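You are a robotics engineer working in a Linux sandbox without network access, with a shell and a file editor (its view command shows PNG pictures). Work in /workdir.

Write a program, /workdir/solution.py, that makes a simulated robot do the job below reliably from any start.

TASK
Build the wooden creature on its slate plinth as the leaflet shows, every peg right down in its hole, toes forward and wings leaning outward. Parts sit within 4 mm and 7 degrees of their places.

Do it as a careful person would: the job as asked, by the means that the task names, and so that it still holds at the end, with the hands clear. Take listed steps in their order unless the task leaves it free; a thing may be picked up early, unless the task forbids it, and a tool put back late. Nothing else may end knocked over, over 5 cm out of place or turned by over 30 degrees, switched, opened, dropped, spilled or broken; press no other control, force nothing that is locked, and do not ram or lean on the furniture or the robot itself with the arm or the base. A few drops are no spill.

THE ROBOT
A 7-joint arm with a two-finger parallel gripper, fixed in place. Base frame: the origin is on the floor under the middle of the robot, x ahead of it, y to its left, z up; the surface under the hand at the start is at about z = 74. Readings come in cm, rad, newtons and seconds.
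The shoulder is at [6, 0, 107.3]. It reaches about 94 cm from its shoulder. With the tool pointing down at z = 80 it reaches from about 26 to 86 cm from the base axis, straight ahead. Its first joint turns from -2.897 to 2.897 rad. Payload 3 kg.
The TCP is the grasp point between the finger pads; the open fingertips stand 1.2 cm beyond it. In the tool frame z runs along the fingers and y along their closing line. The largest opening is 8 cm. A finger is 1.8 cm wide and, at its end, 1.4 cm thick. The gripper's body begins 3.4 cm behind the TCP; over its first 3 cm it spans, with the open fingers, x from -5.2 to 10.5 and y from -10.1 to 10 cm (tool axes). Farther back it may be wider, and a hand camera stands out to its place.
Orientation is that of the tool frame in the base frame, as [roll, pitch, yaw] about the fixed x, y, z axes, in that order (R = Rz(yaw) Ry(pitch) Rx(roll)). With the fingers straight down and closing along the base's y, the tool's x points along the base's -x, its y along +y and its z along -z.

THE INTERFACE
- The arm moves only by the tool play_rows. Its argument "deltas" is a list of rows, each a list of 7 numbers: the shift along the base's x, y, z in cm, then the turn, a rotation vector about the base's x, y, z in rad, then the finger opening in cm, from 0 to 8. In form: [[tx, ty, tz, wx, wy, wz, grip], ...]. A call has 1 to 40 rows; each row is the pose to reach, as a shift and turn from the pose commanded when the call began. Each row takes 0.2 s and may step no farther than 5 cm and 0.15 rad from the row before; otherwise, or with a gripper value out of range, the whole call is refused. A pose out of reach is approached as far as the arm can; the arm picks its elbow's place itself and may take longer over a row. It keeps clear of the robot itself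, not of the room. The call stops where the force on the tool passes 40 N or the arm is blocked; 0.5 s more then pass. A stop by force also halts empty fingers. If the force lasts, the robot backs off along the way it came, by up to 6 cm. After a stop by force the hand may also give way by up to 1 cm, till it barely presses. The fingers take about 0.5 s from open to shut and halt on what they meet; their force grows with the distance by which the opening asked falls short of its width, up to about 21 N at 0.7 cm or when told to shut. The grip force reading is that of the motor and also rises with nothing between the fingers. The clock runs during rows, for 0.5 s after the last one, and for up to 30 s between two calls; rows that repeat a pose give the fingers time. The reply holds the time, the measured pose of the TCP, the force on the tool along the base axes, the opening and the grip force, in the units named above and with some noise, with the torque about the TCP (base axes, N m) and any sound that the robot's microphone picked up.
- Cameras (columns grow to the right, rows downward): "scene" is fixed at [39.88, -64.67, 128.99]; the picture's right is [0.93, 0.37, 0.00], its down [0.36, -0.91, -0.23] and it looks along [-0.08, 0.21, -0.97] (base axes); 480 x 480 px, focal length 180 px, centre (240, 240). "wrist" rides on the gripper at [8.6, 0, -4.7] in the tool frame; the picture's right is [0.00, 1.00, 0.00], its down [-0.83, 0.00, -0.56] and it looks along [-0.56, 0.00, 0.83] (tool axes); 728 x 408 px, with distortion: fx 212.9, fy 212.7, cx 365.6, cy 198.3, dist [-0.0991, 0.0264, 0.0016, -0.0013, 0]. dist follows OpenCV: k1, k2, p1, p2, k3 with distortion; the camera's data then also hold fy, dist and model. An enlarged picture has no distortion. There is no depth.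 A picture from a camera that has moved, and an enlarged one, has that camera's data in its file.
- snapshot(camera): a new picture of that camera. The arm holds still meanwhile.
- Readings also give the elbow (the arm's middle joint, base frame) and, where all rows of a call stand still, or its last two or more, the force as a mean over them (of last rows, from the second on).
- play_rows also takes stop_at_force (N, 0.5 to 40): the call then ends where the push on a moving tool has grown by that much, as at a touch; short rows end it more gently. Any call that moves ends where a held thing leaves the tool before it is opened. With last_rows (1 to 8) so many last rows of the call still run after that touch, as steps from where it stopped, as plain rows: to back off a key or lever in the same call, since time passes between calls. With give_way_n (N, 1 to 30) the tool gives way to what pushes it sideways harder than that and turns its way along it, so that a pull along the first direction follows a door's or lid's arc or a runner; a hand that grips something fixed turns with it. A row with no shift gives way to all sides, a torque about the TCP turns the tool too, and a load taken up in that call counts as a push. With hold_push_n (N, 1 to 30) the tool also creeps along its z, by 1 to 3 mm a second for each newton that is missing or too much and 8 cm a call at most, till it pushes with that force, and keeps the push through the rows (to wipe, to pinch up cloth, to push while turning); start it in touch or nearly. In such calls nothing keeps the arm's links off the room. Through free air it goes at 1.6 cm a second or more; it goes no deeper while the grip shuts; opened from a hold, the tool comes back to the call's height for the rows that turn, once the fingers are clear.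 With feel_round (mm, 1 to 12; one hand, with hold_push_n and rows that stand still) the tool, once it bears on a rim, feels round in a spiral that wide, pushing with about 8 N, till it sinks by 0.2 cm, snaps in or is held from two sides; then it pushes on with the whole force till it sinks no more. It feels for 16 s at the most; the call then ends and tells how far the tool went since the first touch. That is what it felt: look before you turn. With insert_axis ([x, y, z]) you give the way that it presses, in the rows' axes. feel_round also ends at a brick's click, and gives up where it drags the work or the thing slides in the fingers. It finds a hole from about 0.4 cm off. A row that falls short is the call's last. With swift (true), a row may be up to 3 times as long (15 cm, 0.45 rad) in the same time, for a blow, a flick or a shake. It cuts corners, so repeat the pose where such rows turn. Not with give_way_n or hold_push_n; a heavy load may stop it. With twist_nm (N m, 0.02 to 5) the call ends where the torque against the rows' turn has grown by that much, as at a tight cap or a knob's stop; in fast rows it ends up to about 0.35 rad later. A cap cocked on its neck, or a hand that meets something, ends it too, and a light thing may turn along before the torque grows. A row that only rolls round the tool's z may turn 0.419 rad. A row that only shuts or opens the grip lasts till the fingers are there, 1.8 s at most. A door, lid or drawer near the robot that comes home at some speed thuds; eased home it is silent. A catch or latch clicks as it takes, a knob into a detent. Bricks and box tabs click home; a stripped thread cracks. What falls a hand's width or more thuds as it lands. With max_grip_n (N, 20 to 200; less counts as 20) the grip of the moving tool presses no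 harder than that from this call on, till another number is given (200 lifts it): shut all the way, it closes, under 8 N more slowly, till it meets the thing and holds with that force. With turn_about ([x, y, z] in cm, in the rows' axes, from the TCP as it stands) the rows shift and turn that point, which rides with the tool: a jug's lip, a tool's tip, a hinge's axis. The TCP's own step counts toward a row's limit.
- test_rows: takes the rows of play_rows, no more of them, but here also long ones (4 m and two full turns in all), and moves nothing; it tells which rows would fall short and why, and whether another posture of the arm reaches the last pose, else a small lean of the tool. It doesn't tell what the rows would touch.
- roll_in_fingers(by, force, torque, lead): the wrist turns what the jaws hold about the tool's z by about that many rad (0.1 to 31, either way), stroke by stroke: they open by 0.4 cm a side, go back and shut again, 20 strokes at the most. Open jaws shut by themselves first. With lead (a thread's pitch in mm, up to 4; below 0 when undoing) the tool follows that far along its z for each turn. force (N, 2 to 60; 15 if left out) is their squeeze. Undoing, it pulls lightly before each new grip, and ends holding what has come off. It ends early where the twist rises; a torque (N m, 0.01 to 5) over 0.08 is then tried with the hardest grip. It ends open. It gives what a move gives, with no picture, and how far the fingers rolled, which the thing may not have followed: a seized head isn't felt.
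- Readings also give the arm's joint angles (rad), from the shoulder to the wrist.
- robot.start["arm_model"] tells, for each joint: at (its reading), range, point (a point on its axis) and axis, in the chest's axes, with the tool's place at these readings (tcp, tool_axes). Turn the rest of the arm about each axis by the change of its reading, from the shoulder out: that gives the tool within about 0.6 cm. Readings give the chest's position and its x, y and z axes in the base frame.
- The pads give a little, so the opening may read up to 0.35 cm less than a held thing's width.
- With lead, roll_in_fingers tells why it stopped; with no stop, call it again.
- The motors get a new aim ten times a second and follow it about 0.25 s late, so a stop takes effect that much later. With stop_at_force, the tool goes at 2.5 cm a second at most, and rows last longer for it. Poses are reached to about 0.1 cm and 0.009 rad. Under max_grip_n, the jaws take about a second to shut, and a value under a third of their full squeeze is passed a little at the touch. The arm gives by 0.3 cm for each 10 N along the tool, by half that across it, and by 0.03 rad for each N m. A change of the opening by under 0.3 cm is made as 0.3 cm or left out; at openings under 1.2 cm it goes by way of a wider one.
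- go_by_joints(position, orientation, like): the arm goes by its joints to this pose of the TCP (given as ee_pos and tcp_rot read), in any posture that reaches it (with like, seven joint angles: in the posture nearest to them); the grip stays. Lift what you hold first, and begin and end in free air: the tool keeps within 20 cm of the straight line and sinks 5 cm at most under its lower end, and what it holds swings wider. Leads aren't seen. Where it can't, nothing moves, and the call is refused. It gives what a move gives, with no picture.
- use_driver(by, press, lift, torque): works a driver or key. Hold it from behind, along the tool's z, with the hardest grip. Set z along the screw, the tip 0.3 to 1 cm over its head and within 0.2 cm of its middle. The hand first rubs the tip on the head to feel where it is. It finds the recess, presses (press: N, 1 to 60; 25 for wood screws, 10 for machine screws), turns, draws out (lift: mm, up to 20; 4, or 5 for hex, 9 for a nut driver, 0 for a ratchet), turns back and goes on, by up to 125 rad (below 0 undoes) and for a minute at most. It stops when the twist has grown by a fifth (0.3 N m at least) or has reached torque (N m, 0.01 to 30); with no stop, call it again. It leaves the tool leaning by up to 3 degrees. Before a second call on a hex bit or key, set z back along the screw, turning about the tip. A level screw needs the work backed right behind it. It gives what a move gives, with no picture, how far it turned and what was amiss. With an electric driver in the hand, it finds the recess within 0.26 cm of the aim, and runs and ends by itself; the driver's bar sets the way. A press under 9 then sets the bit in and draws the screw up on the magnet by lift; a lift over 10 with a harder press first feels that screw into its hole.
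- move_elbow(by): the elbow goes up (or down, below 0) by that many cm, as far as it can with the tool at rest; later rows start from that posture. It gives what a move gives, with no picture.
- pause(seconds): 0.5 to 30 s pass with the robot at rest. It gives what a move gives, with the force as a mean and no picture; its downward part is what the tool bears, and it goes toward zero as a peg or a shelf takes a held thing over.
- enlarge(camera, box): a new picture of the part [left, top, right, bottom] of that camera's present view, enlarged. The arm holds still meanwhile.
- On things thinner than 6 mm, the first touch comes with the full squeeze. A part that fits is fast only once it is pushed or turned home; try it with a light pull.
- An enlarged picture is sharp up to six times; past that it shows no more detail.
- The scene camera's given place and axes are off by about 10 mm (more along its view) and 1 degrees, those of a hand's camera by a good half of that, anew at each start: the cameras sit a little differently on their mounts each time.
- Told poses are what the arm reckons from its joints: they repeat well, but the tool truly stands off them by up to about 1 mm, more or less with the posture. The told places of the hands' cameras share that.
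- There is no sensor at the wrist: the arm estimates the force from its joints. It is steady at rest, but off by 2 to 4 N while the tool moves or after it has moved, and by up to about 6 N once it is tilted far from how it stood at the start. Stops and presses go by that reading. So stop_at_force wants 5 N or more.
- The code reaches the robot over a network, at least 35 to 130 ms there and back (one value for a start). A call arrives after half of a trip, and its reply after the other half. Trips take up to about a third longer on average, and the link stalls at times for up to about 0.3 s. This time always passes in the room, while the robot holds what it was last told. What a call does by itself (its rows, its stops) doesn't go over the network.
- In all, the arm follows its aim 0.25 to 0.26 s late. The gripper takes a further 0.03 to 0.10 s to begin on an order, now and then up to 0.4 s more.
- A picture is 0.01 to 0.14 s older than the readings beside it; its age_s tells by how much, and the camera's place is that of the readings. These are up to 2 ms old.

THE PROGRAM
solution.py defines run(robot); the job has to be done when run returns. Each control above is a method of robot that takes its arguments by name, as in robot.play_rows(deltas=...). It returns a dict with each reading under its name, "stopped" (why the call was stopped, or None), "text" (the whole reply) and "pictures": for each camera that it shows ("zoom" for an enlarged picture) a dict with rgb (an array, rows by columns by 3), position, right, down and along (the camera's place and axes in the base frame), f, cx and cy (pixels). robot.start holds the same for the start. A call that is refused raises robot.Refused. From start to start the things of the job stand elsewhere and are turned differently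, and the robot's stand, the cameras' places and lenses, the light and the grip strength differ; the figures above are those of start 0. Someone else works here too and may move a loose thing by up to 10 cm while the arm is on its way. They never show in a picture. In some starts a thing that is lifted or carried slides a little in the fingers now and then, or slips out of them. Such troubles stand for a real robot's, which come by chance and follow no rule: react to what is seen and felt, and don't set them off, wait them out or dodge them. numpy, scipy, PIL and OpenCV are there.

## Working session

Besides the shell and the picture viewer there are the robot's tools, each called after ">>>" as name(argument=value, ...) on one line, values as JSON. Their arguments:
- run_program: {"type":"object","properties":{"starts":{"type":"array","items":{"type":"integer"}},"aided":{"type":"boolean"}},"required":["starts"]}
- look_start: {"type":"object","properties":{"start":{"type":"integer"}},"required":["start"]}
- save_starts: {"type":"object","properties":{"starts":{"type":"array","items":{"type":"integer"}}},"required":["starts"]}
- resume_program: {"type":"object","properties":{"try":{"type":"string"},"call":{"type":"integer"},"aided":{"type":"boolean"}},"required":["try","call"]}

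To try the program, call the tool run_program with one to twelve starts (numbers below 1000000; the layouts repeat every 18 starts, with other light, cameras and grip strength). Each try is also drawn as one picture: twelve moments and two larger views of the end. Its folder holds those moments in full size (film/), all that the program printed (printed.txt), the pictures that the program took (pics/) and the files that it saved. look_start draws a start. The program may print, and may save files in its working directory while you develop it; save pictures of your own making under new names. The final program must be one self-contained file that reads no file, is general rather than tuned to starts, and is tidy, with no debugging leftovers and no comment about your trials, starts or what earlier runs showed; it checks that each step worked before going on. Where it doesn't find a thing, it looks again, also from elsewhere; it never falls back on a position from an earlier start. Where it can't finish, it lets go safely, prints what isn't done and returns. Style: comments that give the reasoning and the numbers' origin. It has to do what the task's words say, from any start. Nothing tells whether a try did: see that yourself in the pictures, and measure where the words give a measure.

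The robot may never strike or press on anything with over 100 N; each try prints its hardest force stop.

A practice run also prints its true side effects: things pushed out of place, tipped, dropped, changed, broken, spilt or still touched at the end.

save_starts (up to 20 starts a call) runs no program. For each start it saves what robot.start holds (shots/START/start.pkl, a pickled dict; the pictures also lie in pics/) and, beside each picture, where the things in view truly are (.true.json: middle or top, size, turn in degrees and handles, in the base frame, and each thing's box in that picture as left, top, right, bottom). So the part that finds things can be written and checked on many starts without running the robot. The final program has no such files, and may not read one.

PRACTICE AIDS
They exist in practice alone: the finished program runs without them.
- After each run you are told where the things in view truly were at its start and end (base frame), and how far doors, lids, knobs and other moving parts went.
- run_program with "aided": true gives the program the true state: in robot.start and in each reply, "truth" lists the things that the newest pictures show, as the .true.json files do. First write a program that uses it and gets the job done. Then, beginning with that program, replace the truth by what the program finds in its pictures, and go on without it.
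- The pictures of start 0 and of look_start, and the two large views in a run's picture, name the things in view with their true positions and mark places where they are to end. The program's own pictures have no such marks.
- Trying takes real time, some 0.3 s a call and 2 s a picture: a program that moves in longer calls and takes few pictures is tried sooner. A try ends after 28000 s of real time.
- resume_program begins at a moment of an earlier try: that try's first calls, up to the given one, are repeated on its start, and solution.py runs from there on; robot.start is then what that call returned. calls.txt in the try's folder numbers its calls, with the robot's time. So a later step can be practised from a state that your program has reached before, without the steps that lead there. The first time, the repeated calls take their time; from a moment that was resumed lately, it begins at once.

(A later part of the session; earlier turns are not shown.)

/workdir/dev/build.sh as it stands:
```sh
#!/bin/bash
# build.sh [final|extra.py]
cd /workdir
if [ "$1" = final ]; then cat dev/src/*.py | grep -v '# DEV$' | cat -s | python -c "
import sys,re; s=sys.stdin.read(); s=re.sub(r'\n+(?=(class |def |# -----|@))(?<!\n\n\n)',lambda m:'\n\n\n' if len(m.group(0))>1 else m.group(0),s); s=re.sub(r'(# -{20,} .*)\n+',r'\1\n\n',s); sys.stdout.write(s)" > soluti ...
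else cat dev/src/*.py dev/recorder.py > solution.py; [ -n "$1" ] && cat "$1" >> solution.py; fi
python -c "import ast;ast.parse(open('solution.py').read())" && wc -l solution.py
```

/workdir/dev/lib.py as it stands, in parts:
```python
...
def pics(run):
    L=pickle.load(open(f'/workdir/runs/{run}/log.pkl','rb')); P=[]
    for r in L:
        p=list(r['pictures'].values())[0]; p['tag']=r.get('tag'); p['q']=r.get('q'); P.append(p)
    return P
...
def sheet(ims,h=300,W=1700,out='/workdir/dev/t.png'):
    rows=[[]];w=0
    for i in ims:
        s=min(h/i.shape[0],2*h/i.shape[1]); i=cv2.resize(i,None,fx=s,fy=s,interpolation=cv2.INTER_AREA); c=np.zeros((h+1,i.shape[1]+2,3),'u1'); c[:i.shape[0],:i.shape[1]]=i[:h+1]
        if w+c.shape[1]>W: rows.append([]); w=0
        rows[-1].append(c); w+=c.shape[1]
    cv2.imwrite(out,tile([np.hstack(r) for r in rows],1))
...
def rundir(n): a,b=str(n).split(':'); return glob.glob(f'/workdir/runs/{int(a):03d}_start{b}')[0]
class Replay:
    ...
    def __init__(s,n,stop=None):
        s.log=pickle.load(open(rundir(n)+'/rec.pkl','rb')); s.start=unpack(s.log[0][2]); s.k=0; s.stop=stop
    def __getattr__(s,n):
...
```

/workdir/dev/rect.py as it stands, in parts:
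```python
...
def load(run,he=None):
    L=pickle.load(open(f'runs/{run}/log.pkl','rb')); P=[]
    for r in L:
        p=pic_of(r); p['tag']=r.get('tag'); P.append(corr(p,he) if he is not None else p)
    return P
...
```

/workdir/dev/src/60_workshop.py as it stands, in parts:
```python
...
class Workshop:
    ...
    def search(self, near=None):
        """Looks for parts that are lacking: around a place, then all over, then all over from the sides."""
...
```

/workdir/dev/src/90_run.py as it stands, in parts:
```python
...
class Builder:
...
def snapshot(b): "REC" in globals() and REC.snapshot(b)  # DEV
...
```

View /workdir/start0/pics/000_scene.png

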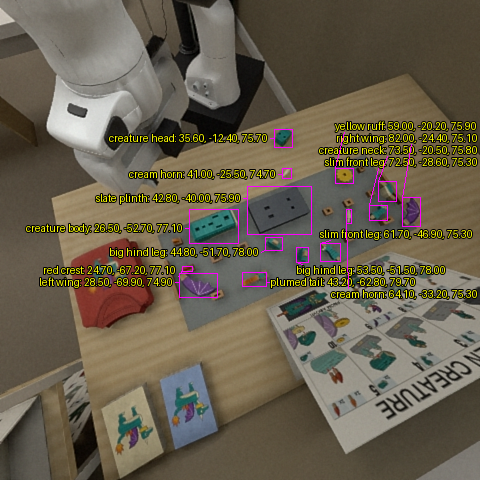

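```bash
cd /workdir/dev && grep -n "" ../runs/015_start3/log.txt | sed -n '/left wing/,$p' | cut -c1-170 | tail -75
```

```text
257:[692]   before grasp 0.96 ([0.01, -0.02, -0.02], [-0.004, -0.003, 0.0])
258:[696]   at grasp ([0.0, 0.03, -0.02], [0.001, -0.001, -0.004]) [-0.1 -0.2 -1.2]
259:[697]   shut 4.18 4.23 [-0.5 -0.2 -1.4]
260:[699]   in hand 0.94 ([-0.01, -0.01, 0.01], [-0.004, 0.002, 0.003])
261:[702]   in hand 0.68 ([-0.01, 0.01, 0.02], [-0.004, -0.001, 0.004])
262:[702]   bearer 0.89 ([0.0, 0.05, -0.05], [0.001, -0.0, -0.0])
263:[707]   over hole ([0.01, 0.0, 2.06], [0.004, 0.005, -0.001]) [ 1.8 -0.6  0.8]
264:[708]   down ([0.01, -0.02, 0.1], [0.004, 0.003, -0.001]) [ 2.  -1.3  4.3] 
265:[709]   in hand 0.0 ([0.0, 0.0, 0.0], [-0.0, 0.0, -0.0])
266:[709]   slid? 0.0 ([0.0, 0.0, 0.0], [-0.0, 0.0, -0.0])
267:[709] TROUBLE the left wing is not in the fingers as it should be
268:[714]   opened 5.98 [ 0.1 -1.1 -0.4]
269:[719]     by joints
270:[725] searched, lacking []
271:[734] inspect left wing 3 [('left wing', 0.97), ('right wing', 0.72)]
272:[734]   moved by ([0.1, 0.75, -0.19], [0.098, -0.013, -0.012]) [33.59 40.91 74.25]
273:[734] MOVE left wing 7.7 p3 g1.9 lev0.1 tilt [6, 82] c1.0/2.3 -> body
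274:[739]     elbow [0.73 0.1  0.04] [0.04 0.  ] 
275:[741]   before grasp 0.95 ([-0.01, -0.02, -0.03], [0.0, -0.003, -0.001])
276:[746]   at grasp ([-0.01, 0.03, 0.02], [-0.001, 0.004, 0.001]) [-0.9 -0.2 -1.4]
277:[747]   shut 4.19 4.23 [-1.  -0.2 -1.4]
278:[749]   in hand 0.93 ([0.02, 0.02, -0.03], [-0.002, -0.003, 0.003])
279:[752]     elbow [-0.24 -0.24  0.07] [0.04 0.  ] 
280:[755]   in hand 0.56 ([-0.04, 0.01, -0.02], [-0.008, 0.009, -0.0])
281:[755]   slid? 0.57 ([-0.05, 0.01, -0.01], [-0.015, 0.012, -0.001])
282:[755]   bearer 0.89 ([-0.0, 0.02, -0.02], [0.0, 0.0, 0.0])
283:[757]   over hole ([-0.03, 0.01, 2.08], [-0.007, 0.0, 0.006]) [ 2.  -1.7 -0.3]
284:[758]   down ([-0.02, -0.02, 0.05], [-0.006, -0.001, 0.005]) [ 1.1 -1.2  3.7] 
285:[759]   in hand 0.0 ([0.0, 0.0, 0.0], [0.0, -0.0, -0.0])
286:[759]   slid? 0.0 ([0.0, 0.0, 0.0], [0.0, -0.0, -0.0])
287:[759] TROUBLE the left wing is not in the fingers as it should be
288:[764]   opened 5.9 [-0.8 -0.7 -1.2]
289:[769]     by joints
290:[775] searched, lacking []
291:[778]     elbow [0.22 0.22 0.02] [0.03 0.  ] 
292:[785]     elbow [0.36 0.36 0.02] [0.01 0.  ] 
293:[786] inspect left wing 3 [('left wing', 0.97), ('right wing', 0.69)]
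294:[786]   moved by ([0.13, 0.83, -0.18], [0.107, -0.014, -0.01]) [33.66 40.93 74.25]
295:[786] MOVE left wing 7.7 p3 g1.9 lev0.1 tilt [6, 82] c1.0/2.3 -> body
296:[791]     elbow [0.87 0.45 0.05] [0.04 0.  ] 
297:[793]   before grasp 0.96 ([-0.03, -0.02, 0.0], [-0.001, -0.002, -0.004])
298:[798]   at grasp ([0.02, -0.03, 0.02], [-0.001, 0.001, 0.004]) [-0.4  0.1 -0.2]
299:[799]   shut 4.21 4.23 [-0.7  0.  -0.6]
300:[801]   in hand 0.92 ([0.01, -0.01, -0.01], [0.006, 0.001, -0.005])
301:[804]   in hand 0.74 ([-0.04, 0.04, 0.01], [-0.004, 0.0, 0.004])
302:[804]   bearer 0.89 ([-0.0, 0.03, -0.02], [0.0, 0.0, 0.0])
303:[808]   over hole ([-0.02, -0.01, 2.11], [-0.001, -0.001, 0.008]) [ 2.8 -1.5  0.6]
304:[809]   down ([-0.0, -0.0, 0.08], [0.001, -0.0, 0.006]) [ 1.4 -1.6  4.1] 
305:[810]   in hand 0.0 ([0.0, 0.0, 0.0], [-0.0, -0.0, -0.0])
306:[810]   slid? 0.0 ([0.0, 0.0, 0.0], [-0.0, -0.0, -0.0])
307:[810] TROUBLE the left wing is not in the fingers as it should be
308:[814]     elbow [0.68 0.68 0.49] [0.03 0.  ] 
309:[818]   opened 5.9 [-0.5 -1.2 -0.9]
310:[822]     elbow [0.61 0.61 0.24] [0.02 0.  ] 
311:[824]     by joints
312:[830] searched, lacking []
313:[833]     elbow [0.31 0.31 0.03] [0.02 0.  ] 
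314:[837]     elbow [0.28 0.28 0.09] [0.06 0.  ] 
315:[841]     elbow [0.43 0.2  0.02] [0.03 0.  ] 
316:[842] inspect left wing 3 [('left wing', 0.96), ('right wing', 0.7)]
317:[842]   moved by ([0.09, 0.8, -0.23], [0.107, -0.011, -0.013]) [33.69 40.89 74.25]
318:[842] MOVE left wing 7.7 p3 g1.9 lev0.1 tilt [6, 82] c1.0/2.3 -> body
319:[844]     by joints
320:[850]     elbow [0.35 0.35 0.08] [0.01 0.  ] 
321:[853]   before grasp 0.96 ([0.0, -0.01, -0.04], [-0.004, -0.003, 0.001])
322:[858]   at grasp ([-0.03, -0.03, -0.01], [0.001, -0.001, 0.003]) [-0.8 -0.1 -1.5]
323:[859]   shut 4.19 4.23 [-1.1 -0.3 -1. ]
324:[861]   in hand 0.93 ([-0.0, 0.02, -0.02], [-0.003, 0.001, 0.001])
325:[864]   in hand 0.71 ([0.0, 0.01, 0.0], [-0.003, 0.001, -0.001])
326:[864]   bearer 0.91 ([-0.0, 0.02, -0.02], [0.0, 0.0, 0.001])
327:[869]   over hole ([0.03, 0.03, 2.13], [-0.005, 0.002, 0.005]) [ 1.4 -1.2  1. ]
328:[870]   down ([-0.01, -0.02, 0.06], [-0.005, -0.002, 0.004]) [ 1.1 -1.4  5.9] 
329:[871]   in hand 0.0 ([0.0, 0.0, 0.0], [-0.0, 0.0, 0.0])
330:[871]   slid? 0.0 ([0.0, 0.0, 0.0], [-0.0, 0.0, 0.0])
331:[871] TROUBLE the left wing is not in the fingers as it should be
```

```bash
cd /workdir/dev && cat > showcalls.py <<'E'
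# showcalls.py RUN:START call... : montage of the pictures of those calls
from lib import *
L=pickle.load(open(rundir(sys.argv[1])+'/rec.pkl','rb')); ims=[]
for k in sys.argv[2:]:
    r=L[int(k)][2]
    for p in r['pictures'].values():
        im=cv2.imdecode(p['rgb'],1)[...,::-1].copy(); cv2.putText(im,k,(5,25),0,.8,(0,255,255),2); ims.append(im)
sheet(ims,h=310)
E
python showcalls.py 15:3 749 755 759 709 702 699; grep -n "wing" ../runs/015_start3/log.txt | head -20
```

```text
4:[51] make way? left wing inf 14.2
7:[64] inspect left wing 3 [('left wing', 0.91), ('right wing', 0.67)]
9:[64] MOVE left wing 14.2 p2 g2.1 lev0.8 tilt [32, 32] c1.3/0.6 -> table
210:[573] inspect left wing 3 [('left wing', 0.93), ('right wing', 0.72)]
212:[573] MOVE left wing 7.7 p3 g1.9 lev0.1 tilt [6, 82] c1.0/2.3 -> body
225:[597] TROUBLE the left wing is not in the fingers as it should be
232:[625] inspect left wing 3 [('left wing', 0.95), ('right wing', 0.68)]
234:[625] MOVE left wing 7.7 p3 g1.9 lev0.1 tilt [5, 82] c1.0/2.3 -> body
246:[652] TROUBLE the left wing is not in the fingers as it should be
252:[681] inspect left wing 3 [('left wing', 0.96), ('right wing', 0.69)]
254:[681] MOVE left wing 7.7 p3 g1.9 lev0.1 tilt [6, 82] c1.0/2.3 -> body
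267:[709] TROUBLE the left wing is not in the fingers as it should be
271:[734] inspect left wing 3 [('left wing', 0.97), ('right wing', 0.72)]
273:[734] MOVE left wing 7.7 p3 g1.9 lev0.1 tilt [6, 82] c1.0/2.3 -> body
287:[759] TROUBLE the left wing is not in the fingers as it should be
293:[786] inspect left wing 3 [('left wing', 0.97), ('right wing', 0.69)]
295:[786] MOVE left wing 7.7 p3 g1.9 lev0.1 tilt [6, 82] c1.0/2.3 -> body
307:[810] TROUBLE the left wing is not in the fingers as it should be
316:[842] inspect left wing 3 [('left wing', 0.96), ('right wing', 0.7)]
318:[842] MOVE left wing 7.7 p3 g1.9 lev0.1 tilt [6, 82] c1.0/2.3 -> bodyTraceback (most recent call last):
  File "/workdir/dev/showcalls.py", line 8, in <module>
    sheet(ims,h=310)
    ~~~~~^^^^^^^^^^^
  File "/workdir/dev/lib.py", line 33, in sheet
    cv2.imwrite(out,tile([np.hstack(r) for r in rows],1))
                          ~~~~~~~~~^^^
    return _nx.concatenate(arrs, 1, dtype=dtype, casting=casting)
           ~~~~~~~~~~~~~~~^^^^^^^^^^^^^^^^^^^^^^^^^^^^^^^^^^^^^^^
ValueError: need at least one array to concatenate
```

View /workdir/dev/t.png

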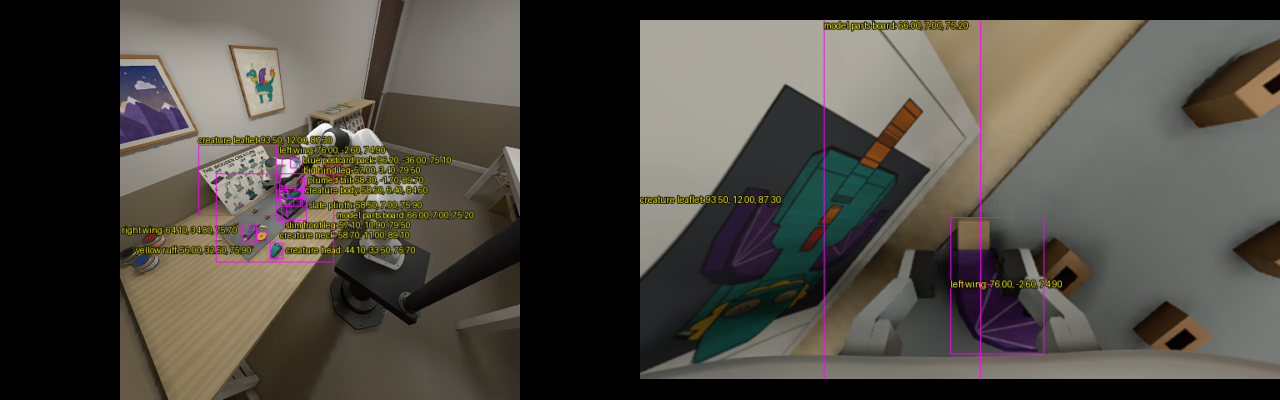

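```bash
cd /workdir/dev && python showcalls.py 15:3 748 754 758 708 701 698
```

```text
(no output)
```

View /workdir/dev/t.png

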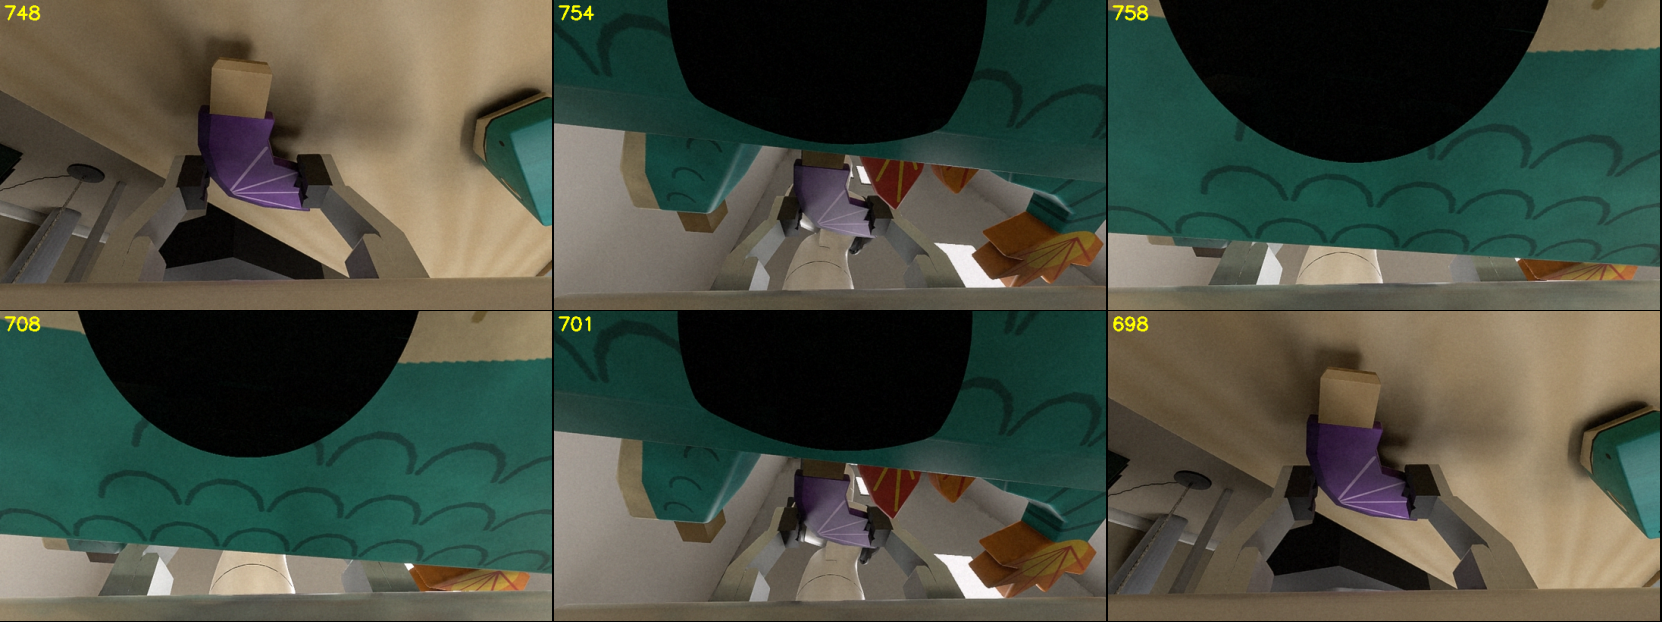

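```bash
cd /workdir/dev && cat > x_survey.py <<'E'
def _survey(self):
    self.shop.search(); snapshot(self)
Builder.build = _survey
E
./build.sh dev/x_survey.py
```

```text
1960 solution.py
```

>>> run_program(starts=[5,6,7,8,9,11,12,13,14,15,16,17])

```text
start 5: the program ran to its end; ended at 54 s after 54 calls; force stops 0; side effects: none; picture: runs/016_start5/film.png
truly, at the start (base frame, cm): slim front leg middle [79.6, 17.9, 75.3], turned 69.0 degrees; slim front leg middle [70.2, 26.8, 75.3], turned 64.0 degrees; big hind leg middle [79.1, -4.7, 78.0], turned 104.0 degrees; big hind leg middle [73.1, 3.0, 78.0], turned 67.0 degrees; creature body middle [56.0, -18.5, 77.1], turned -90.0 degrees; creature neck middle [61.9, 33.4, 75.8], turned -143.0 degrees; plumed tail middle [75.0, -13.8, 79.7], turned -90.0 degrees; red crest middle [65.0, -30.1, 77.1], turned -90.0 degrees; orange crest middle [56.0, -30.5, 76.6], turned -90.0 degrees; left wing middle [81.7, -25.0, 74.6], turned -142.0 degrees; right wing middle [78.9, 26.1, 74.8], turned -94.0 degrees; yellow ruff middle [56.0, 27.5, 75.9], turned -90.0 degrees; creature head middle [47.6, 3.7, 75.9], turned 27.0 degrees; cream horn middle [51.1, 22.9, 75.3], turned -43.0 degrees; cream horn middle [63.9, 19.4, 75.3], turned -99.0 degrees; folded red t-shirt middle [60.0, -51.4, 77.1], turned -89.0 degrees
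truly, at the end (base frame, cm): slim front leg middle [79.6, 17.9, 75.3], turned 69.0 degrees; slim front leg middle [70.2, 26.8, 75.3], turned 64.0 degrees; big hind leg middle [79.1, -4.7, 78.0], turned 104.0 degrees; big hind leg middle [73.1, 3.0, 78.0], turned 67.0 degrees; creature body middle [56.0, -18.5, 77.1], turned -90.0 degrees; creature neck middle [61.9, 33.4, 75.8], turned -143.0 degrees; plumed tail middle [75.0, -13.8, 79.7], turned -90.0 degrees; red crest middle [65.0, -30.1, 77.1], turned -90.0 degrees; left wing middle [81.7, -25.0, 74.6], turned -142.0 degrees; right wing middle [78.9, 26.1, 74.8], turned -94.0 degrees; yellow ruff middle [56.0, 27.5, 75.9], turned -90.0 degrees; creature head middle [47.6, 3.7, 75.9], turned 27.0 degrees; cream horn middle [51.1, 22.9, 75.3], turned -43.0 degrees; cream horn middle [63.9, 19.4, 75.3], turned -99.0 degrees; slate plinth middle [58.5, 2.0, 75.9], turned -90.0 degrees; model parts board middle [66.0, 2.0, 75.2], turned -90.0 degrees
left ['front leg', 'front leg', 'hind leg', 'hind leg', 'body', 'red crest', 'orange crest', 'tail', 'neck', 'left wing', 'right wing', 'ruff', 'head', 'horn', 'horn'] []
wall 96 cpu 15

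start 6: the program ran to its end; ended at 48 s after 50 calls; force stops 0; side effects: none; picture: runs/016_start6/film.png
truly, at the start (base frame, cm): slim front leg middle [78.4, -1.2, 75.3], turned 56.0 degrees; slim front leg middle [65.3, 18.7, 75.3], turned 91.0 degrees; big hind leg middle [67.9, -14.2, 78.0], turned -177.0 degrees; big hind leg middle [72.4, -27.0, 78.0], turned -39.0 degrees; creature body middle [56.0, -18.5, 77.1], turned -90.0 degrees; creature neck middle [71.7, 22.9, 75.8], turned -146.0 degrees; plumed tail middle [75.0, -13.8, 79.7], turned -90.0 degrees; red crest middle [65.0, -30.1, 77.1], turned -90.0 degrees; orange crest middle [56.0, -30.6, 76.6], turned -90.0 degrees; left wing middle [82.1, -24.9, 74.6], turned -103.0 degrees; right wing middle [77.8, 39.3, 75.1], turned -172.0 degrees; yellow ruff middle [56.0, 27.5, 75.9], turned -90.0 degrees; creature head middle [58.2, 18.9, 76.3], turned 34.0 degrees; cream horn middle [55.8, 41.5, 74.7], turned -176.0 degrees; cream horn middle [69.1, 35.3, 75.3], turned -114.0 degrees; slate plinth middle [58.5, 2.0, 75.9], turned -90.0 degrees
truly, at the end (base frame, cm): slim front leg middle [78.4, -1.2, 75.3], turned 56.0 degrees; slim front leg middle [65.3, 18.7, 75.3], turned 91.0 degrees; big hind leg middle [67.9, -14.2, 78.0], turned -177.0 degrees; big hind leg middle [72.4, -27.0, 78.0], turned -39.0 degrees; creature body middle [56.0, -18.5, 77.1], turned -90.0 degrees; plumed tail middle [75.0, -13.8, 79.7], turned -90.0 degrees; red crest middle [65.0, -30.1, 77.1], turned -90.0 degrees; left wing middle [82.1, -24.9, 74.6], turned -103.0 degrees; right wing middle [77.8, 39.3, 75.1], turned -172.0 degrees; yellow ruff middle [56.0, 27.5, 75.9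], turned -90.0 degrees; creature head middle [58.2, 18.9, 76.3], turned 34.0 degrees; cream horn middle [55.8, 41.5, 74.7], turned -176.0 degrees; cream horn middle [69.1, 35.3, 75.3], turned -114.0 degrees; slate plinth middle [58.5, 2.0, 75.9], turned -90.0 degrees; model parts board middle [66.0, 2.0, 75.2], turned -90.0 degrees
left ['front leg', 'front leg', 'hind leg', 'hind leg', 'body', 'red crest', 'orange crest', 'tail', 'neck', 'left wing', 'right wing', 'ruff', 'head', 'horn', 'horn'] []
wall 88 cpu 15

start 7: the program ran to its end; ended at 61 s after 56 calls; force stops 0; side effects: none; picture: runs/016_start7/film.png
truly, at the start (base frame, cm): slim front leg middle [75.9, -10.3, 75.3], turned -74.0 degrees; slim front leg middle [70.7, 27.4, 75.3], turned 85.0 degrees; big hind leg middle [68.8, -25.7, 78.0], turned 88.0 degrees; big hind leg middle [70.7, -2.7, 78.0], turned -100.0 degrees; creature body middle [56.0, -28.5, 77.1], turned -90.0 degrees; creature neck middle [79.0, 10.4, 75.8], turned 5.0 degrees; plumed tail middle [75.0, -23.8, 79.7], turned -90.0 degrees; red crest middle [65.0, -40.1, 77.1], turned -90.0 degrees; orange crest middle [56.0, -40.5, 76.6], turned -90.0 degrees; left wing middle [69.9, -32.4, 74.9], turned 9.0 degrees; right wing middle [68.4, 12.5, 74.9], turned -126.0 degrees; yellow ruff middle [56.0, 17.5, 75.9], turned -90.0 degrees; creature head middle [45.6, 22.1, 75.7], turned 9.0 degrees; cream horn middle [45.7, 29.9, 74.7], turned 96.0 degrees; cream horn middle [64.0, 31.3, 74.7], turned 89.0 degrees
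truly, at the end (base frame, cm): slim front leg middle [75.9, -10.3, 75.3], turned -74.0 degrees; slim front leg middle [70.7, 27.4, 75.3], turned 85.0 degrees; big hind leg middle [68.8, -25.7, 78.0], turned 88.0 degrees; big hind leg middle [70.7, -2.7, 78.0], turned -100.0 degrees; creature body middle [56.0, -28.5, 77.1], turned -90.0 degrees; creature neck middle [79.0, 10.4, 75.8], turned 5.0 degrees; plumed tail middle [75.0, -23.8, 79.7], turned -90.0 degrees; red crest middle [65.0, -40.1, 77.1], turned -90.0 degrees; orange crest middle [56.0, -40.5, 76.6], turned -90.0 degrees; left wing middle [69.9, -32.4, 74.9], turned 9.0 degrees; right wing middle [68.4, 12.5, 74.9], turned -126.0 degrees; yellow ruff middle [56.0, 17.5, 75.9], turned -90.0 degrees; creature head middle [45.6, 22.1, 75.7], turned 9.0 degrees; cream horn middle [45.7, 29.9, 74.7], turned 96.0 degrees; slate plinth middle [58.5, -8.0, 75.9], turned -90.0 degrees; model parts board middle [66.0, -8.0, 75.2], turned -90.0 degrees
left ['front leg', 'front leg', 'hind leg', 'hind leg', 'body', 'red crest', 'orange crest', 'tail', 'neck', 'left wing', 'right wing', 'ruff', 'head', 'horn', 'horn'] []
wall 94 cpu 14

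start 8: the program ran to its end; ended at 48 s after 50 calls; force stops 0; side effects: none; picture: runs/016_start8/film.png
truly, at the start (base frame, cm): slim front leg middle [73.2, 38.3, 75.3], turned 78.0 degrees; slim front leg middle [69.6, 58.9, 75.3], turned 135.0 degrees; big hind leg middle [66.3, 27.8, 78.0], turned 97.0 degrees; big hind leg middle [70.4, 10.4, 78.0], turned -72.0 degrees; creature body middle [56.0, 6.5, 77.1], turned -90.0 degrees; creature neck middle [78.3, 48.9, 75.8], turned -93.0 degrees; plumed tail middle [75.0, 11.2, 79.7], turned -90.0 degrees; red crest middle [65.0, -5.1, 77.1], turned -90.0 degrees; left wing middle [80.5, 8.8, 74.7], turned -46.0 degrees; right wing middle [65.9, 50.9, 76.2], turned -30.0 degrees; yellow ruff middle [56.0, 52.5, 75.9], turned -90.0 degrees; creature head middle [58.7, 40.9, 76.3], turned -38.0 degrees; cream horn middle [42.8, 58.1, 74.7], turned 116.0 degrees; cream horn middle [79.6, 44.0, 75.3], turned 18.0 degrees; slate plinth middle [58.5, 27.0, 75.9], turned -90.0 degrees; model parts board middle [66.0, 27.0, 75.2], turned -90.0 degrees
truly, at the end (base frame, cm): slim front leg middle [73.2, 38.3, 75.3], turned 78.0 degrees; slim front leg middle [69.6, 58.9, 75.3], turned 135.0 degrees; big hind leg middle [66.3, 27.8, 78.0], turned 97.0 degrees; big hind leg middle [70.4, 10.4, 78.0], turned -72.0 degrees; creature body middle [56.0, 6.5, 77.1], turned -90.0 degrees; creature neck middle [78.3, 48.9, 75.8], turned -93.0 degrees; plumed tail middle [75.0, 11.2, 79.7], turned -90.0 degrees; red crest middle [65.0, -5.1, 77.1], turned -90.0 degrees; left wing middle [80.5, 8.8, 74.7], turned -46.0 degrees; right wing middle [65.9, 50.9, 76.2], turned -30.0 degrees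; yellow ruff middle [56.0, 52.5, 75.9], turned -90.0 degrees; creature head middle [58.7, 40.9, 76.3], turned -38.0 degrees; cream horn middle [42.8, 58.1, 74.7], turned 116.0 degrees; cream horn middle [79.6, 44.0, 75.3], turned 18.0 degrees; slate plinth middle [58.5, 27.0, 75.9], turned -90.0 degrees; model parts board middle [66.0, 27.0, 75.2], turned -90.0 degrees
left ['front leg', 'front leg', 'hind leg', 'hind leg', 'body', 'red crest', 'orange crest', 'tail', 'neck', 'left wing', 'right wing', 'ruff', 'head', 'horn', 'horn'] []
wall 80 cpu 15

start 9: the program ran to its end; ended at 50 s after 52 calls; force stops 0; side effects: none; picture: runs/016_start9/film.png
truly, at the start (base frame, cm): slim front leg middle [68.7, 11.1, 75.3], turned 72.0 degrees; slim front leg middle [67.5, 22.0, 75.3], turned 116.0 degrees; big hind leg middle [76.5, 4.9, 78.0], turned 96.0 degrees; big hind leg middle [69.8, -18.4, 78.0], turned 97.0 degrees; creature body middle [56.0, -18.6, 77.1], turned -90.0 degrees; creature neck middle [80.2, 18.2, 75.8], turned -5.0 degrees; plumed tail middle [75.0, -13.8, 79.7], turned -90.0 degrees; red crest middle [65.0, -30.1, 77.1], turned -90.0 degrees; left wing middle [74.6, -28.0, 76.5], turned -66.0 degrees; right wing middle [70.4, 29.2, 75.9], turned 116.0 degrees; yellow ruff middle [56.0, 27.5, 75.9], turned -90.0 degrees; creature head middle [41.4, 25.2, 75.7], turned -15.0 degrees; cream horn middle [56.7, 16.2, 75.3], turned 14.0 degrees; cream horn middle [65.4, 37.0, 75.3], turned -103.0 degrees; folded red t-shirt middle [60.0, -51.5, 77.1], turned -89.0 degrees; folded red t-shirt middle [61.0, -51.1, 75.0], turned -91.0 degrees
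truly, at the end (base frame, cm): slim front leg middle [68.7, 11.1, 75.3], turned 72.0 degrees; slim front leg middle [67.5, 22.0, 75.3], turned 116.0 degrees; big hind leg middle [76.5, 4.9, 78.0], turned 96.0 degrees; big hind leg middle [69.8, -18.4, 78.0], turned 97.0 degrees; creature body middle [56.0, -18.6, 77.1], turned -90.0 degrees; creature neck middle [80.2, 18.2, 75.8], turned -5.0 degrees; plumed tail middle [75.0, -13.8, 79.7], turned -90.0 degrees; red crest middle [65.0, -30.1, 77.1], turned -90.0 degrees; left wing middle [74.6, -28.0, 76.5], turned -66.0 degrees; right wing middle [70.4, 29.2, 75.9], turned 116.0 degrees; yellow ruff middle [56.0, 27.5, 75.9], turned -90.0 degrees; creature head middle [41.4, 25.2, 75.7], turned -15.0 degrees; cream horn middle [56.7, 16.2, 75.3], turned 14.0 degrees; cream horn middle [65.4, 37.0, 75.3], turned -103.0 degrees; slate plinth middle [58.5, 2.0, 75.9], turned -90.0 degrees; model parts board middle [66.0, 2.0, 75.2], turned -90.0 degrees
left ['front leg', 'front leg', 'hind leg', 'hind leg', 'body', 'red crest', 'orange crest', 'tail', 'neck', 'left wing', 'right wing', 'ruff', 'head', 'horn', 'horn'] []
wall 90 cpu 15

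start 11: the program ran to its end; ended at 18 s after 19 calls; force stops 0; side effects: none; picture: runs/016_start11/film.png
truly, at the start (base frame, cm): slim front leg middle [71.4, -3.9, 75.3], turned -171.0 degrees; slim front leg middle [68.7, 36.7, 74.7], turned -100.0 degrees; big hind leg middle [69.7, 2.1, 78.0], turned -124.0 degrees; big hind leg middle [77.8, 0.5, 78.0], turned 45.0 degrees; creature body middle [56.0, -23.5, 77.1], turned -90.0 degrees; creature neck middle [72.6, 16.1, 75.8], turned -18.0 degrees; plumed tail middle [75.0, -18.8, 79.7], turned -90.0 degrees; red crest middle [65.0, -35.1, 77.1], turned -90.0 degrees; orange crest middle [56.0, -35.5, 76.6], turned -90.0 degrees; left wing middle [72.1, -30.1, 76.1], turned -107.0 degrees; right wing middle [77.5, 25.3, 75.1], turned 150.0 degrees; yellow ruff middle [56.0, 22.5, 75.9], turned -90.0 degrees; creature head middle [49.7, 35.4, 76.1], turned -82.0 degrees; cream horn middle [59.1, 28.0, 75.3], turned 141.0 degrees; cream horn middle [70.9, 26.9, 75.3], turned -134.0 degrees; slate plinth middle [58.5, -3.0, 75.9], turned -90.0 degrees
truly, at the end (base frame, cm): slim front leg middle [71.4, -3.9, 75.3], turned -171.0 degrees; slim front leg middle [68.7, 36.7, 74.7], turned -100.0 degrees; big hind leg middle [69.7, 2.1, 78.0], turned -124.0 degrees; big hind leg middle [77.8, 0.5, 78.0], turned 45.0 degrees; creature body middle [56.0, -23.5, 77.1], turned -90.0 degrees; creature neck middle [72.6, 16.1, 75.8], turned -18.0 degrees; plumed tail middle [75.0, -18.8, 79.7], turned -90.0 degrees; red crest middle [65.0, -35.1, 77.1], turned -90.0 degrees; orange crest middle [56.0, -35.5, 76.6], turned -90.0 degrees; left wing middle [72.1, -30.1, 76.1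], turned -107.0 degrees; right wing middle [77.5, 25.3, 75.1], turned 150.0 degrees; yellow ruff middle [56.0, 22.5, 75.9], turned -90.0 degrees; creature head middle [49.7, 35.4, 76.1], turned -82.0 degrees; cream horn middle [59.1, 28.0, 75.3], turned 141.0 degrees; cream horn middle [70.9, 26.9, 75.3], turned -134.0 degrees; blue relief ink can middle [86.2, 63.0, 76.7], turned -90.0 degrees
Traceback (most recent call last):
  File "solution.py", line 1954, in run
    else: _run(r)
          ~~~~^^^
  File "solution.py", line 1908, in run
    builder = Builder(Workshop(robot))
                      ~~~~~~~~^^^^^^^
  File "solution.py", line 1327, in __init__
    self.find_plinth()
    ~~~~~~~~~~~~~~~~^^
  File "solution.py", line 1391, in find_plinth
    raise Trouble("the camera could not be calibrated")
<run_path>.Trouble: the camera could not be calibrated
wall 15 cpu 2

start 12: the program ran to its end; ended at 53 s after 50 calls; force stops 0; side effects: none; picture: runs/016_start12/film.png
truly, at the start (base frame, cm): slim front leg middle [69.9, -20.3, 75.3], turned 20.0 degrees; slim front leg middle [75.8, 21.1, 75.3], turned 65.0 degrees; big hind leg middle [78.8, 1.6, 78.0], turned -37.0 degrees; big hind leg middle [67.4, -2.8, 78.0], turned -19.0 degrees; creature body middle [56.0, -23.6, 77.1], turned -90.0 degrees; creature neck middle [69.4, 30.3, 75.8], turned 175.0 degrees; plumed tail middle [75.0, -18.8, 79.7], turned -90.0 degrees; red crest middle [65.0, -35.1, 77.1], turned -90.0 degrees; orange crest middle [56.0, -35.6, 76.6], turned -90.0 degrees; left wing middle [70.9, -32.3, 74.9], turned 22.0 degrees; right wing middle [79.7, 34.5, 75.3], turned -129.0 degrees; yellow ruff middle [56.0, 22.5, 75.9], turned -90.0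 degrees; creature head middle [59.3, 15.4, 76.3], turned -12.0 degrees; cream horn middle [34.6, 13.2, 74.7], turned 126.0 degrees; slate plinth middle [58.5, -3.0, 75.9], turned -90.0 degrees; model parts board middle [66.0, -3.0, 75.2], turned -90.0 degrees
truly, at the end (base frame, cm): slim front leg middle [69.9, -20.3, 75.3], turned 20.0 degrees; big hind leg middle [78.8, 1.6, 78.0], turned -37.0 degrees; big hind leg middle [67.4, -2.8, 78.0], turned -19.0 degrees; creature body middle [56.0, -23.6, 77.1], turned -90.0 degrees; creature neck middle [69.4, 30.3, 75.8], turned 175.0 degrees; plumed tail middle [75.0, -18.8, 79.7], turned -90.0 degrees; red crest middle [65.0, -35.1, 77.1], turned -90.0 degrees; left wing middle [70.9, -32.3, 74.9], turned 22.0 degrees; right wing middle [79.7, 34.5, 75.3], turned -129.0 degrees; yellow ruff middle [56.0, 22.5, 75.9], turned -90.0 degrees; creature head middle [59.3, 15.4, 76.3], turned -12.0 degrees; cream horn middle [34.6, 13.2, 74.7], turned 126.0 degrees; slate plinth middle [58.5, -3.0, 75.9], turned -90.0 degrees; model parts board middle [66.0, -3.0, 75.2], turned -90.0 degrees
left ['front leg', 'front leg', 'hind leg', 'hind leg', 'body', 'red crest', 'orange crest', 'tail', 'neck', 'left wing', 'right wing', 'ruff', 'head', 'horn', 'horn'] []
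wall 95 cpu 15

start 13: the program ran to its end; ended at 51 s after 51 calls; force stops 0; side effects: none; picture: runs/016_start13/film.png
truly, at the start (base frame, cm): slim front leg middle [68.7, 8.6, 75.3], turned -111.0 degrees; slim front leg middle [67.0, 21.8, 75.3], turned -28.0 degrees; big hind leg middle [67.1, -6.6, 78.0], turned 63.0 degrees; big hind leg middle [73.3, -2.8, 78.0], turned -144.0 degrees; creature body middle [56.0, -18.6, 77.1], turned -90.0 degrees; creature neck middle [79.7, 18.1, 75.8], turned -135.0 degrees; plumed tail middle [75.0, -13.8, 79.7], turned -90.0 degrees; red crest middle [65.0, -30.1, 77.1], turned -90.0 degrees; left wing middle [71.3, -24.5, 75.7], turned -170.0 degrees; right wing middle [78.9, 27.9, 75.1], turned -80.0 degrees; yellow ruff middle [56.0, 27.5, 75.9], turned -90.0 degrees; creature head middle [47.6, 34.3, 75.7], turned -176.0 degrees; cream horn middle [56.1, 39.7, 75.3], turned 91.0 degrees; slate plinth middle [58.5, 2.0, 75.9], turned -90.0 degrees
truly, at the end (base frame, cm): slim front leg middle [68.7, 8.6, 75.3], turned -111.0 degrees; slim front leg middle [67.0, 21.8, 75.3], turned -28.0 degrees; big hind leg middle [67.1, -6.6, 78.0], turned 63.0 degrees; big hind leg middle [73.3, -2.8, 78.0], turned -144.0 degrees; creature body middle [56.0, -18.6, 77.1], turned -90.0 degrees; creature neck middle [79.7, 18.1, 75.8], turned -135.0 degrees; plumed tail middle [75.0, -13.8, 79.7], turned -90.0 degrees; red crest middle [65.0, -30.1, 77.1], turned -90.0 degrees; left wing middle [71.3, -24.5, 75.7], turned -170.0 degrees; yellow ruff middle [56.0, 27.5, 75.9], turned -90.0 degrees; creature head middle [47.6, 34.3, 75.7], turned -176.0 degrees; cream horn middle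 [56.1, 39.7, 75.3], turned 91.0 degrees; cream horn middle [78.1, 38.2, 75.3], turned -58.0 degrees; slate plinth middle [58.5, 2.0, 75.9], turned -90.0 degrees; model parts board middle [66.0, 2.0, 75.2], turned -90.0 degrees
left ['front leg', 'front leg', 'hind leg', 'hind leg', 'body', 'red crest', 'orange crest', 'tail', 'neck', 'left wing', 'right wing', 'ruff', 'head', 'horn', 'horn'] []
wall 87 cpu 15

start 14: the program ran to its end; ended at 46 s after 50 calls; force stops 0; side effects: none; picture: runs/016_start14/film.png
truly, at the start (base frame, cm): slim front leg middle [79.8, -2.8, 75.3], turned -100.0 degrees; slim front leg middle [66.8, 24.1, 75.3], turned -100.0 degrees; big hind leg middle [74.1, 6.1, 78.0], turned -166.0 degrees; big hind leg middle [72.9, -0.5, 78.0], turned -54.0 degrees; creature body middle [56.0, -13.6, 77.1], turned -90.0 degrees; creature neck middle [61.7, 27.7, 75.8], turned 89.0 degrees; plumed tail middle [75.0, -8.8, 79.7], turned -90.0 degrees; red crest middle [65.0, -25.1, 77.1], turned -90.0 degrees; orange crest middle [56.0, -25.6, 76.6], turned -90.0 degrees; left wing middle [66.7, -10.1, 75.8], turned 28.0 degrees; right wing middle [80.4, 28.3, 75.3], turned 173.0 degrees; yellow ruff middle [56.0, 32.5, 75.9], turned -90.0 degrees; creature head middle [54.1, 22.0, 76.3], turned -114.0 degrees; cream horn middle [51.9, 45.8, 75.0], turned -5.0 degrees; cream horn middle [79.7, 36.0, 75.3], turned 2.0 degrees; slate plinth middle [58.5, 7.0, 75.9], turned -90.0 degrees
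truly, at the end (base frame, cm): slim front leg middle [79.8, -2.8, 75.3], turned -100.0 degrees; slim front leg middle [66.8, 24.1, 75.3], turned -100.0 degrees; big hind leg middle [74.1, 6.1, 78.0], turned -166.0 degrees; big hind leg middle [72.9, -0.5, 78.0], turned -54.0 degrees; creature body middle [56.0, -13.6, 77.1], turned -90.0 degrees; creature neck middle [61.7, 27.7, 75.8], turned 89.0 degrees; plumed tail middle [75.0, -8.8, 79.7], turned -90.0 degrees; red crest middle [65.0, -25.1, 77.1], turned -90.0 degrees; left wing middle [66.7, -10.1, 75.8], turned 28.0 degrees; right wing middle [80.4, 28.3, 75.3], turned 173.0 degrees; yellow ruff middle [56.0, 32.5, 75.9], turned -90.0 degrees; creature head middle [54.1, 22.0, 76.3], turned -114.0 degrees; cream horn middle [51.9, 45.8, 75.0], turned -5.0 degrees; cream horn middle [79.7, 36.0, 75.3], turned 2.0 degrees; slate plinth middle [58.5, 7.0, 75.9], turned -90.0 degrees; model parts board middle [66.0, 7.0, 75.2], turned -90.0 degrees
left ['front leg', 'front leg', 'hind leg', 'hind leg', 'body', 'red crest', 'orange crest', 'tail', 'neck', 'left wing', 'right wing', 'ruff', 'head', 'horn', 'horn'] []
wall 90 cpu 17

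start 15: the program ran to its end; ended at 49 s after 51 calls; force stops 0; side effects: none; picture: runs/016_start15/film.png
truly, at the start (base frame, cm): slim front leg middle [71.5, 0.1, 75.3], turned -130.0 degrees; slim front leg middle [61.2, 15.9, 75.3], turned 156.0 degrees; big hind leg middle [67.7, -18.7, 78.0], turned 86.0 degrees; big hind leg middle [68.2, -10.5, 78.0], turned -11.0 degrees; creature body middle [56.0, -23.5, 77.1], turned -90.0 degrees; creature neck middle [72.7, 15.6, 75.8], turned 150.0 degrees; plumed tail middle [75.0, -18.8, 79.7], turned -90.0 degrees; red crest middle [65.0, -35.1, 77.1], turned -90.0 degrees; orange crest middle [56.0, -35.6, 76.6], turned -90.0 degrees; left wing middle [81.5, -28.0, 74.6], turned -134.0 degrees; right wing middle [62.3, 26.1, 75.1], turned -13.0 degrees; yellow ruff middle [56.0, 22.5, 75.9], turned -90.0 degrees; creature head middle [45.4, 12.0, 75.7], turned -136.0 degrees; cream horn middle [55.3, 16.1, 75.3], turned 165.0 degrees; slate plinth middle [58.5, -3.0, 75.9], turned -90.0 degrees; model parts board middle [66.0, -3.0, 75.2], turned -90.0 degrees
truly, at the end (base frame, cm): slim front leg middle [71.5, 0.1, 75.3], turned -130.0 degrees; slim front leg middle [61.2, 15.9, 75.3], turned 156.0 degrees; big hind leg middle [67.7, -18.7, 78.0], turned 86.0 degrees; big hind leg middle [68.2, -10.5, 78.0], turned -11.0 degrees; creature body middle [56.0, -23.5, 77.1], turned -90.0 degrees; plumed tail middle [75.0, -18.8, 79.7], turned -90.0 degrees; red crest middle [65.0, -35.1, 77.1], turned -90.0 degrees; left wing middle [81.5, -28.0, 74.6], turned -134.0 degrees; right wing middle [62.3, 26.1, 75.1], turned -13.0 degrees; yellow ruff middle [56.0, 22.5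, 75.9], turned -90.0 degrees; creature head middle [45.4, 12.0, 75.7], turned -136.0 degrees; cream horn middle [55.3, 16.1, 75.3], turned 165.0 degrees; cream horn middle [80.8, 33.1, 75.3], turned 152.0 degrees; slate plinth middle [58.5, -3.0, 75.9], turned -90.0 degrees; model parts board middle [66.0, -3.0, 75.2], turned -90.0 degrees
left ['front leg', 'front leg', 'hind leg', 'hind leg', 'body', 'red crest', 'orange crest', 'tail', 'neck', 'left wing', 'right wing', 'ruff', 'head', 'horn', 'horn'] []
wall 94 cpu 15

start 16: the program ran to its end; ended at 54 s after 54 calls; force stops 0; side effects: none; picture: runs/016_start16/film.png
truly, at the start (base frame, cm): slim front leg middle [44.9, -58.6, 75.3], turned 120.0 degrees; slim front leg middle [69.0, -45.1, 75.3], turned -110.0 degrees; big hind leg middle [54.0, -49.4, 78.0], turned -125.0 degrees; big hind leg middle [41.8, -50.5, 78.0], turned 45.0 degrees; creature body middle [22.9, -56.3, 77.1], turned -135.0 degrees; creature neck middle [77.7, -35.0, 75.8], turned 21.0 degrees; plumed tail middle [39.7, -66.4, 79.7], turned -135.0 degrees; red crest middle [21.1, -70.8, 77.1], turned -135.0 degrees; orange crest middle [14.5, -64.7, 76.6], turned -135.0 degrees; left wing middle [28.6, -73.0, 76.0], turned -139.0 degrees; right wing middle [76.0, -23.2, 75.6], turned -29.0 degrees; yellow ruff middle [55.5, -23.7, 75.9], turned -135.0 degrees; creature head middle [37.3, -13.5, 75.7], turned 22.0 degrees; cream horn middle [64.5, -16.4, 75.3], turned 161.0 degrees; slate plinth middle [39.2, -43.5, 75.9], turned -135.0 degrees; model parts board middle [44.5, -48.8, 75.2], turned -135.0 degrees
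truly, at the end (base frame, cm): slim front leg middle [44.9, -58.6, 75.3], turned 120.0 degrees; slim front leg middle [69.0, -45.1, 75.3], turned -110.0 degrees; big hind leg middle [54.0, -49.4, 78.0], turned -125.0 degrees; big hind leg middle [41.8, -50.5, 78.0], turned 45.0 degrees; creature body middle [22.9, -56.3, 77.1], turned -135.0 degrees; creature neck middle [77.7, -35.0, 75.8], turned 21.0 degrees; plumed tail middle [39.7, -66.4, 79.7], turned -135.0 degrees; red crest middle [21.1, -70.8, 77.1], turned -135.0 degrees; left wing middle [28.6, -73.0, 76.0], turned -139.0 degrees; right wing middle [76.0, -23.2, 75.6], turned -29.0 degrees; yellow ruff middle [55.5, -23.7, 75.9], turned -135.0 degrees; creature head middle [37.3, -13.5, 75.7], turned 22.0 degrees; cream horn middle [64.5, -16.4, 75.3], turned 161.0 degrees; cream horn middle [77.6, -29.7, 75.3], turned 37.0 degrees; slate plinth middle [39.2, -43.5, 75.9], turned -135.0 degrees; model parts board middle [44.5, -48.8, 75.2], turned -135.0 degrees
left ['front leg', 'front leg', 'hind leg', 'hind leg', 'body', 'red crest', 'orange crest', 'tail', 'neck', 'left wing', 'right wing', 'ruff', 'head', 'horn', 'horn'] []
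wall 86 cpu 14

start 17: the program ran to its end; ended at 51 s after 54 calls; force stops 0; side effects: none; picture: runs/016_start17/film.png
truly, at the start (base frame, cm): slim front leg middle [75.1, 0.4, 75.3], turned 85.0 degrees; slim front leg middle [70.3, 36.1, 75.3], turned -86.0 degrees; big hind leg middle [69.3, -2.9, 78.0], turned 49.0 degrees; big hind leg middle [71.5, 10.2, 78.0], turned -10.0 degrees; creature body middle [56.0, -13.5, 77.1], turned -90.0 degrees; creature neck middle [70.4, 40.9, 75.8], turned -69.0 degrees; plumed tail middle [75.0, -8.8, 79.7], turned -90.0 degrees; red crest middle [65.0, -25.1, 77.1], turned -90.0 degrees; orange crest middle [56.0, -25.5, 76.6], turned -90.0 degrees; left wing middle [72.6, -15.4, 74.9], turned -34.0 degrees; right wing middle [81.4, 44.9, 75.2], turned -61.0 degrees; yellow ruff middle [56.0, 32.5, 75.9], turned -90.0 degrees; creature head middle [38.7, 32.5, 75.7], turned -122.0 degrees; cream horn middle [49.3, 21.3, 74.7], turned -78.0 degrees; slate plinth middle [58.5, 7.0, 75.9], turned -90.0 degrees; model parts board middle [66.0, 7.0, 75.2], turned -90.0 degrees
truly, at the end (base frame, cm): slim front leg middle [75.1, 0.4, 75.3], turned 85.0 degrees; slim front leg middle [70.3, 36.1, 75.3], turned -86.0 degrees; big hind leg middle [69.3, -2.9, 78.0], turned 49.0 degrees; big hind leg middle [71.5, 10.2, 78.0], turned -10.0 degrees; creature body middle [56.0, -13.5, 77.1], turned -90.0 degrees; creature neck middle [70.4, 40.9, 75.8], turned -69.0 degrees; plumed tail middle [75.0, -8.8, 79.7], turned -90.0 degrees; red crest middle [65.0, -25.1, 77.1], turned -90.0 degrees; left wing middle [72.6, -15.4, 74.9], turned -34.0 degrees; right wing middle [81.4,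 44.9, 75.2], turned -61.0 degrees; yellow ruff middle [56.0, 32.5, 75.9], turned -90.0 degrees; creature head middle [38.7, 32.5, 75.7], turned -122.0 degrees; cream horn middle [49.3, 21.3, 74.7], turned -78.0 degrees; slate plinth middle [58.5, 7.0, 75.9], turned -90.0 degrees; model parts board middle [66.0, 7.0, 75.2], turned -90.0 degrees
left ['front leg', 'front leg', 'hind leg', 'hind leg', 'body', 'red crest', 'orange crest', 'tail', 'neck', 'left wing', 'right wing', 'ruff', 'head', 'horn', 'horn'] []
wall 92 cpu 15
```

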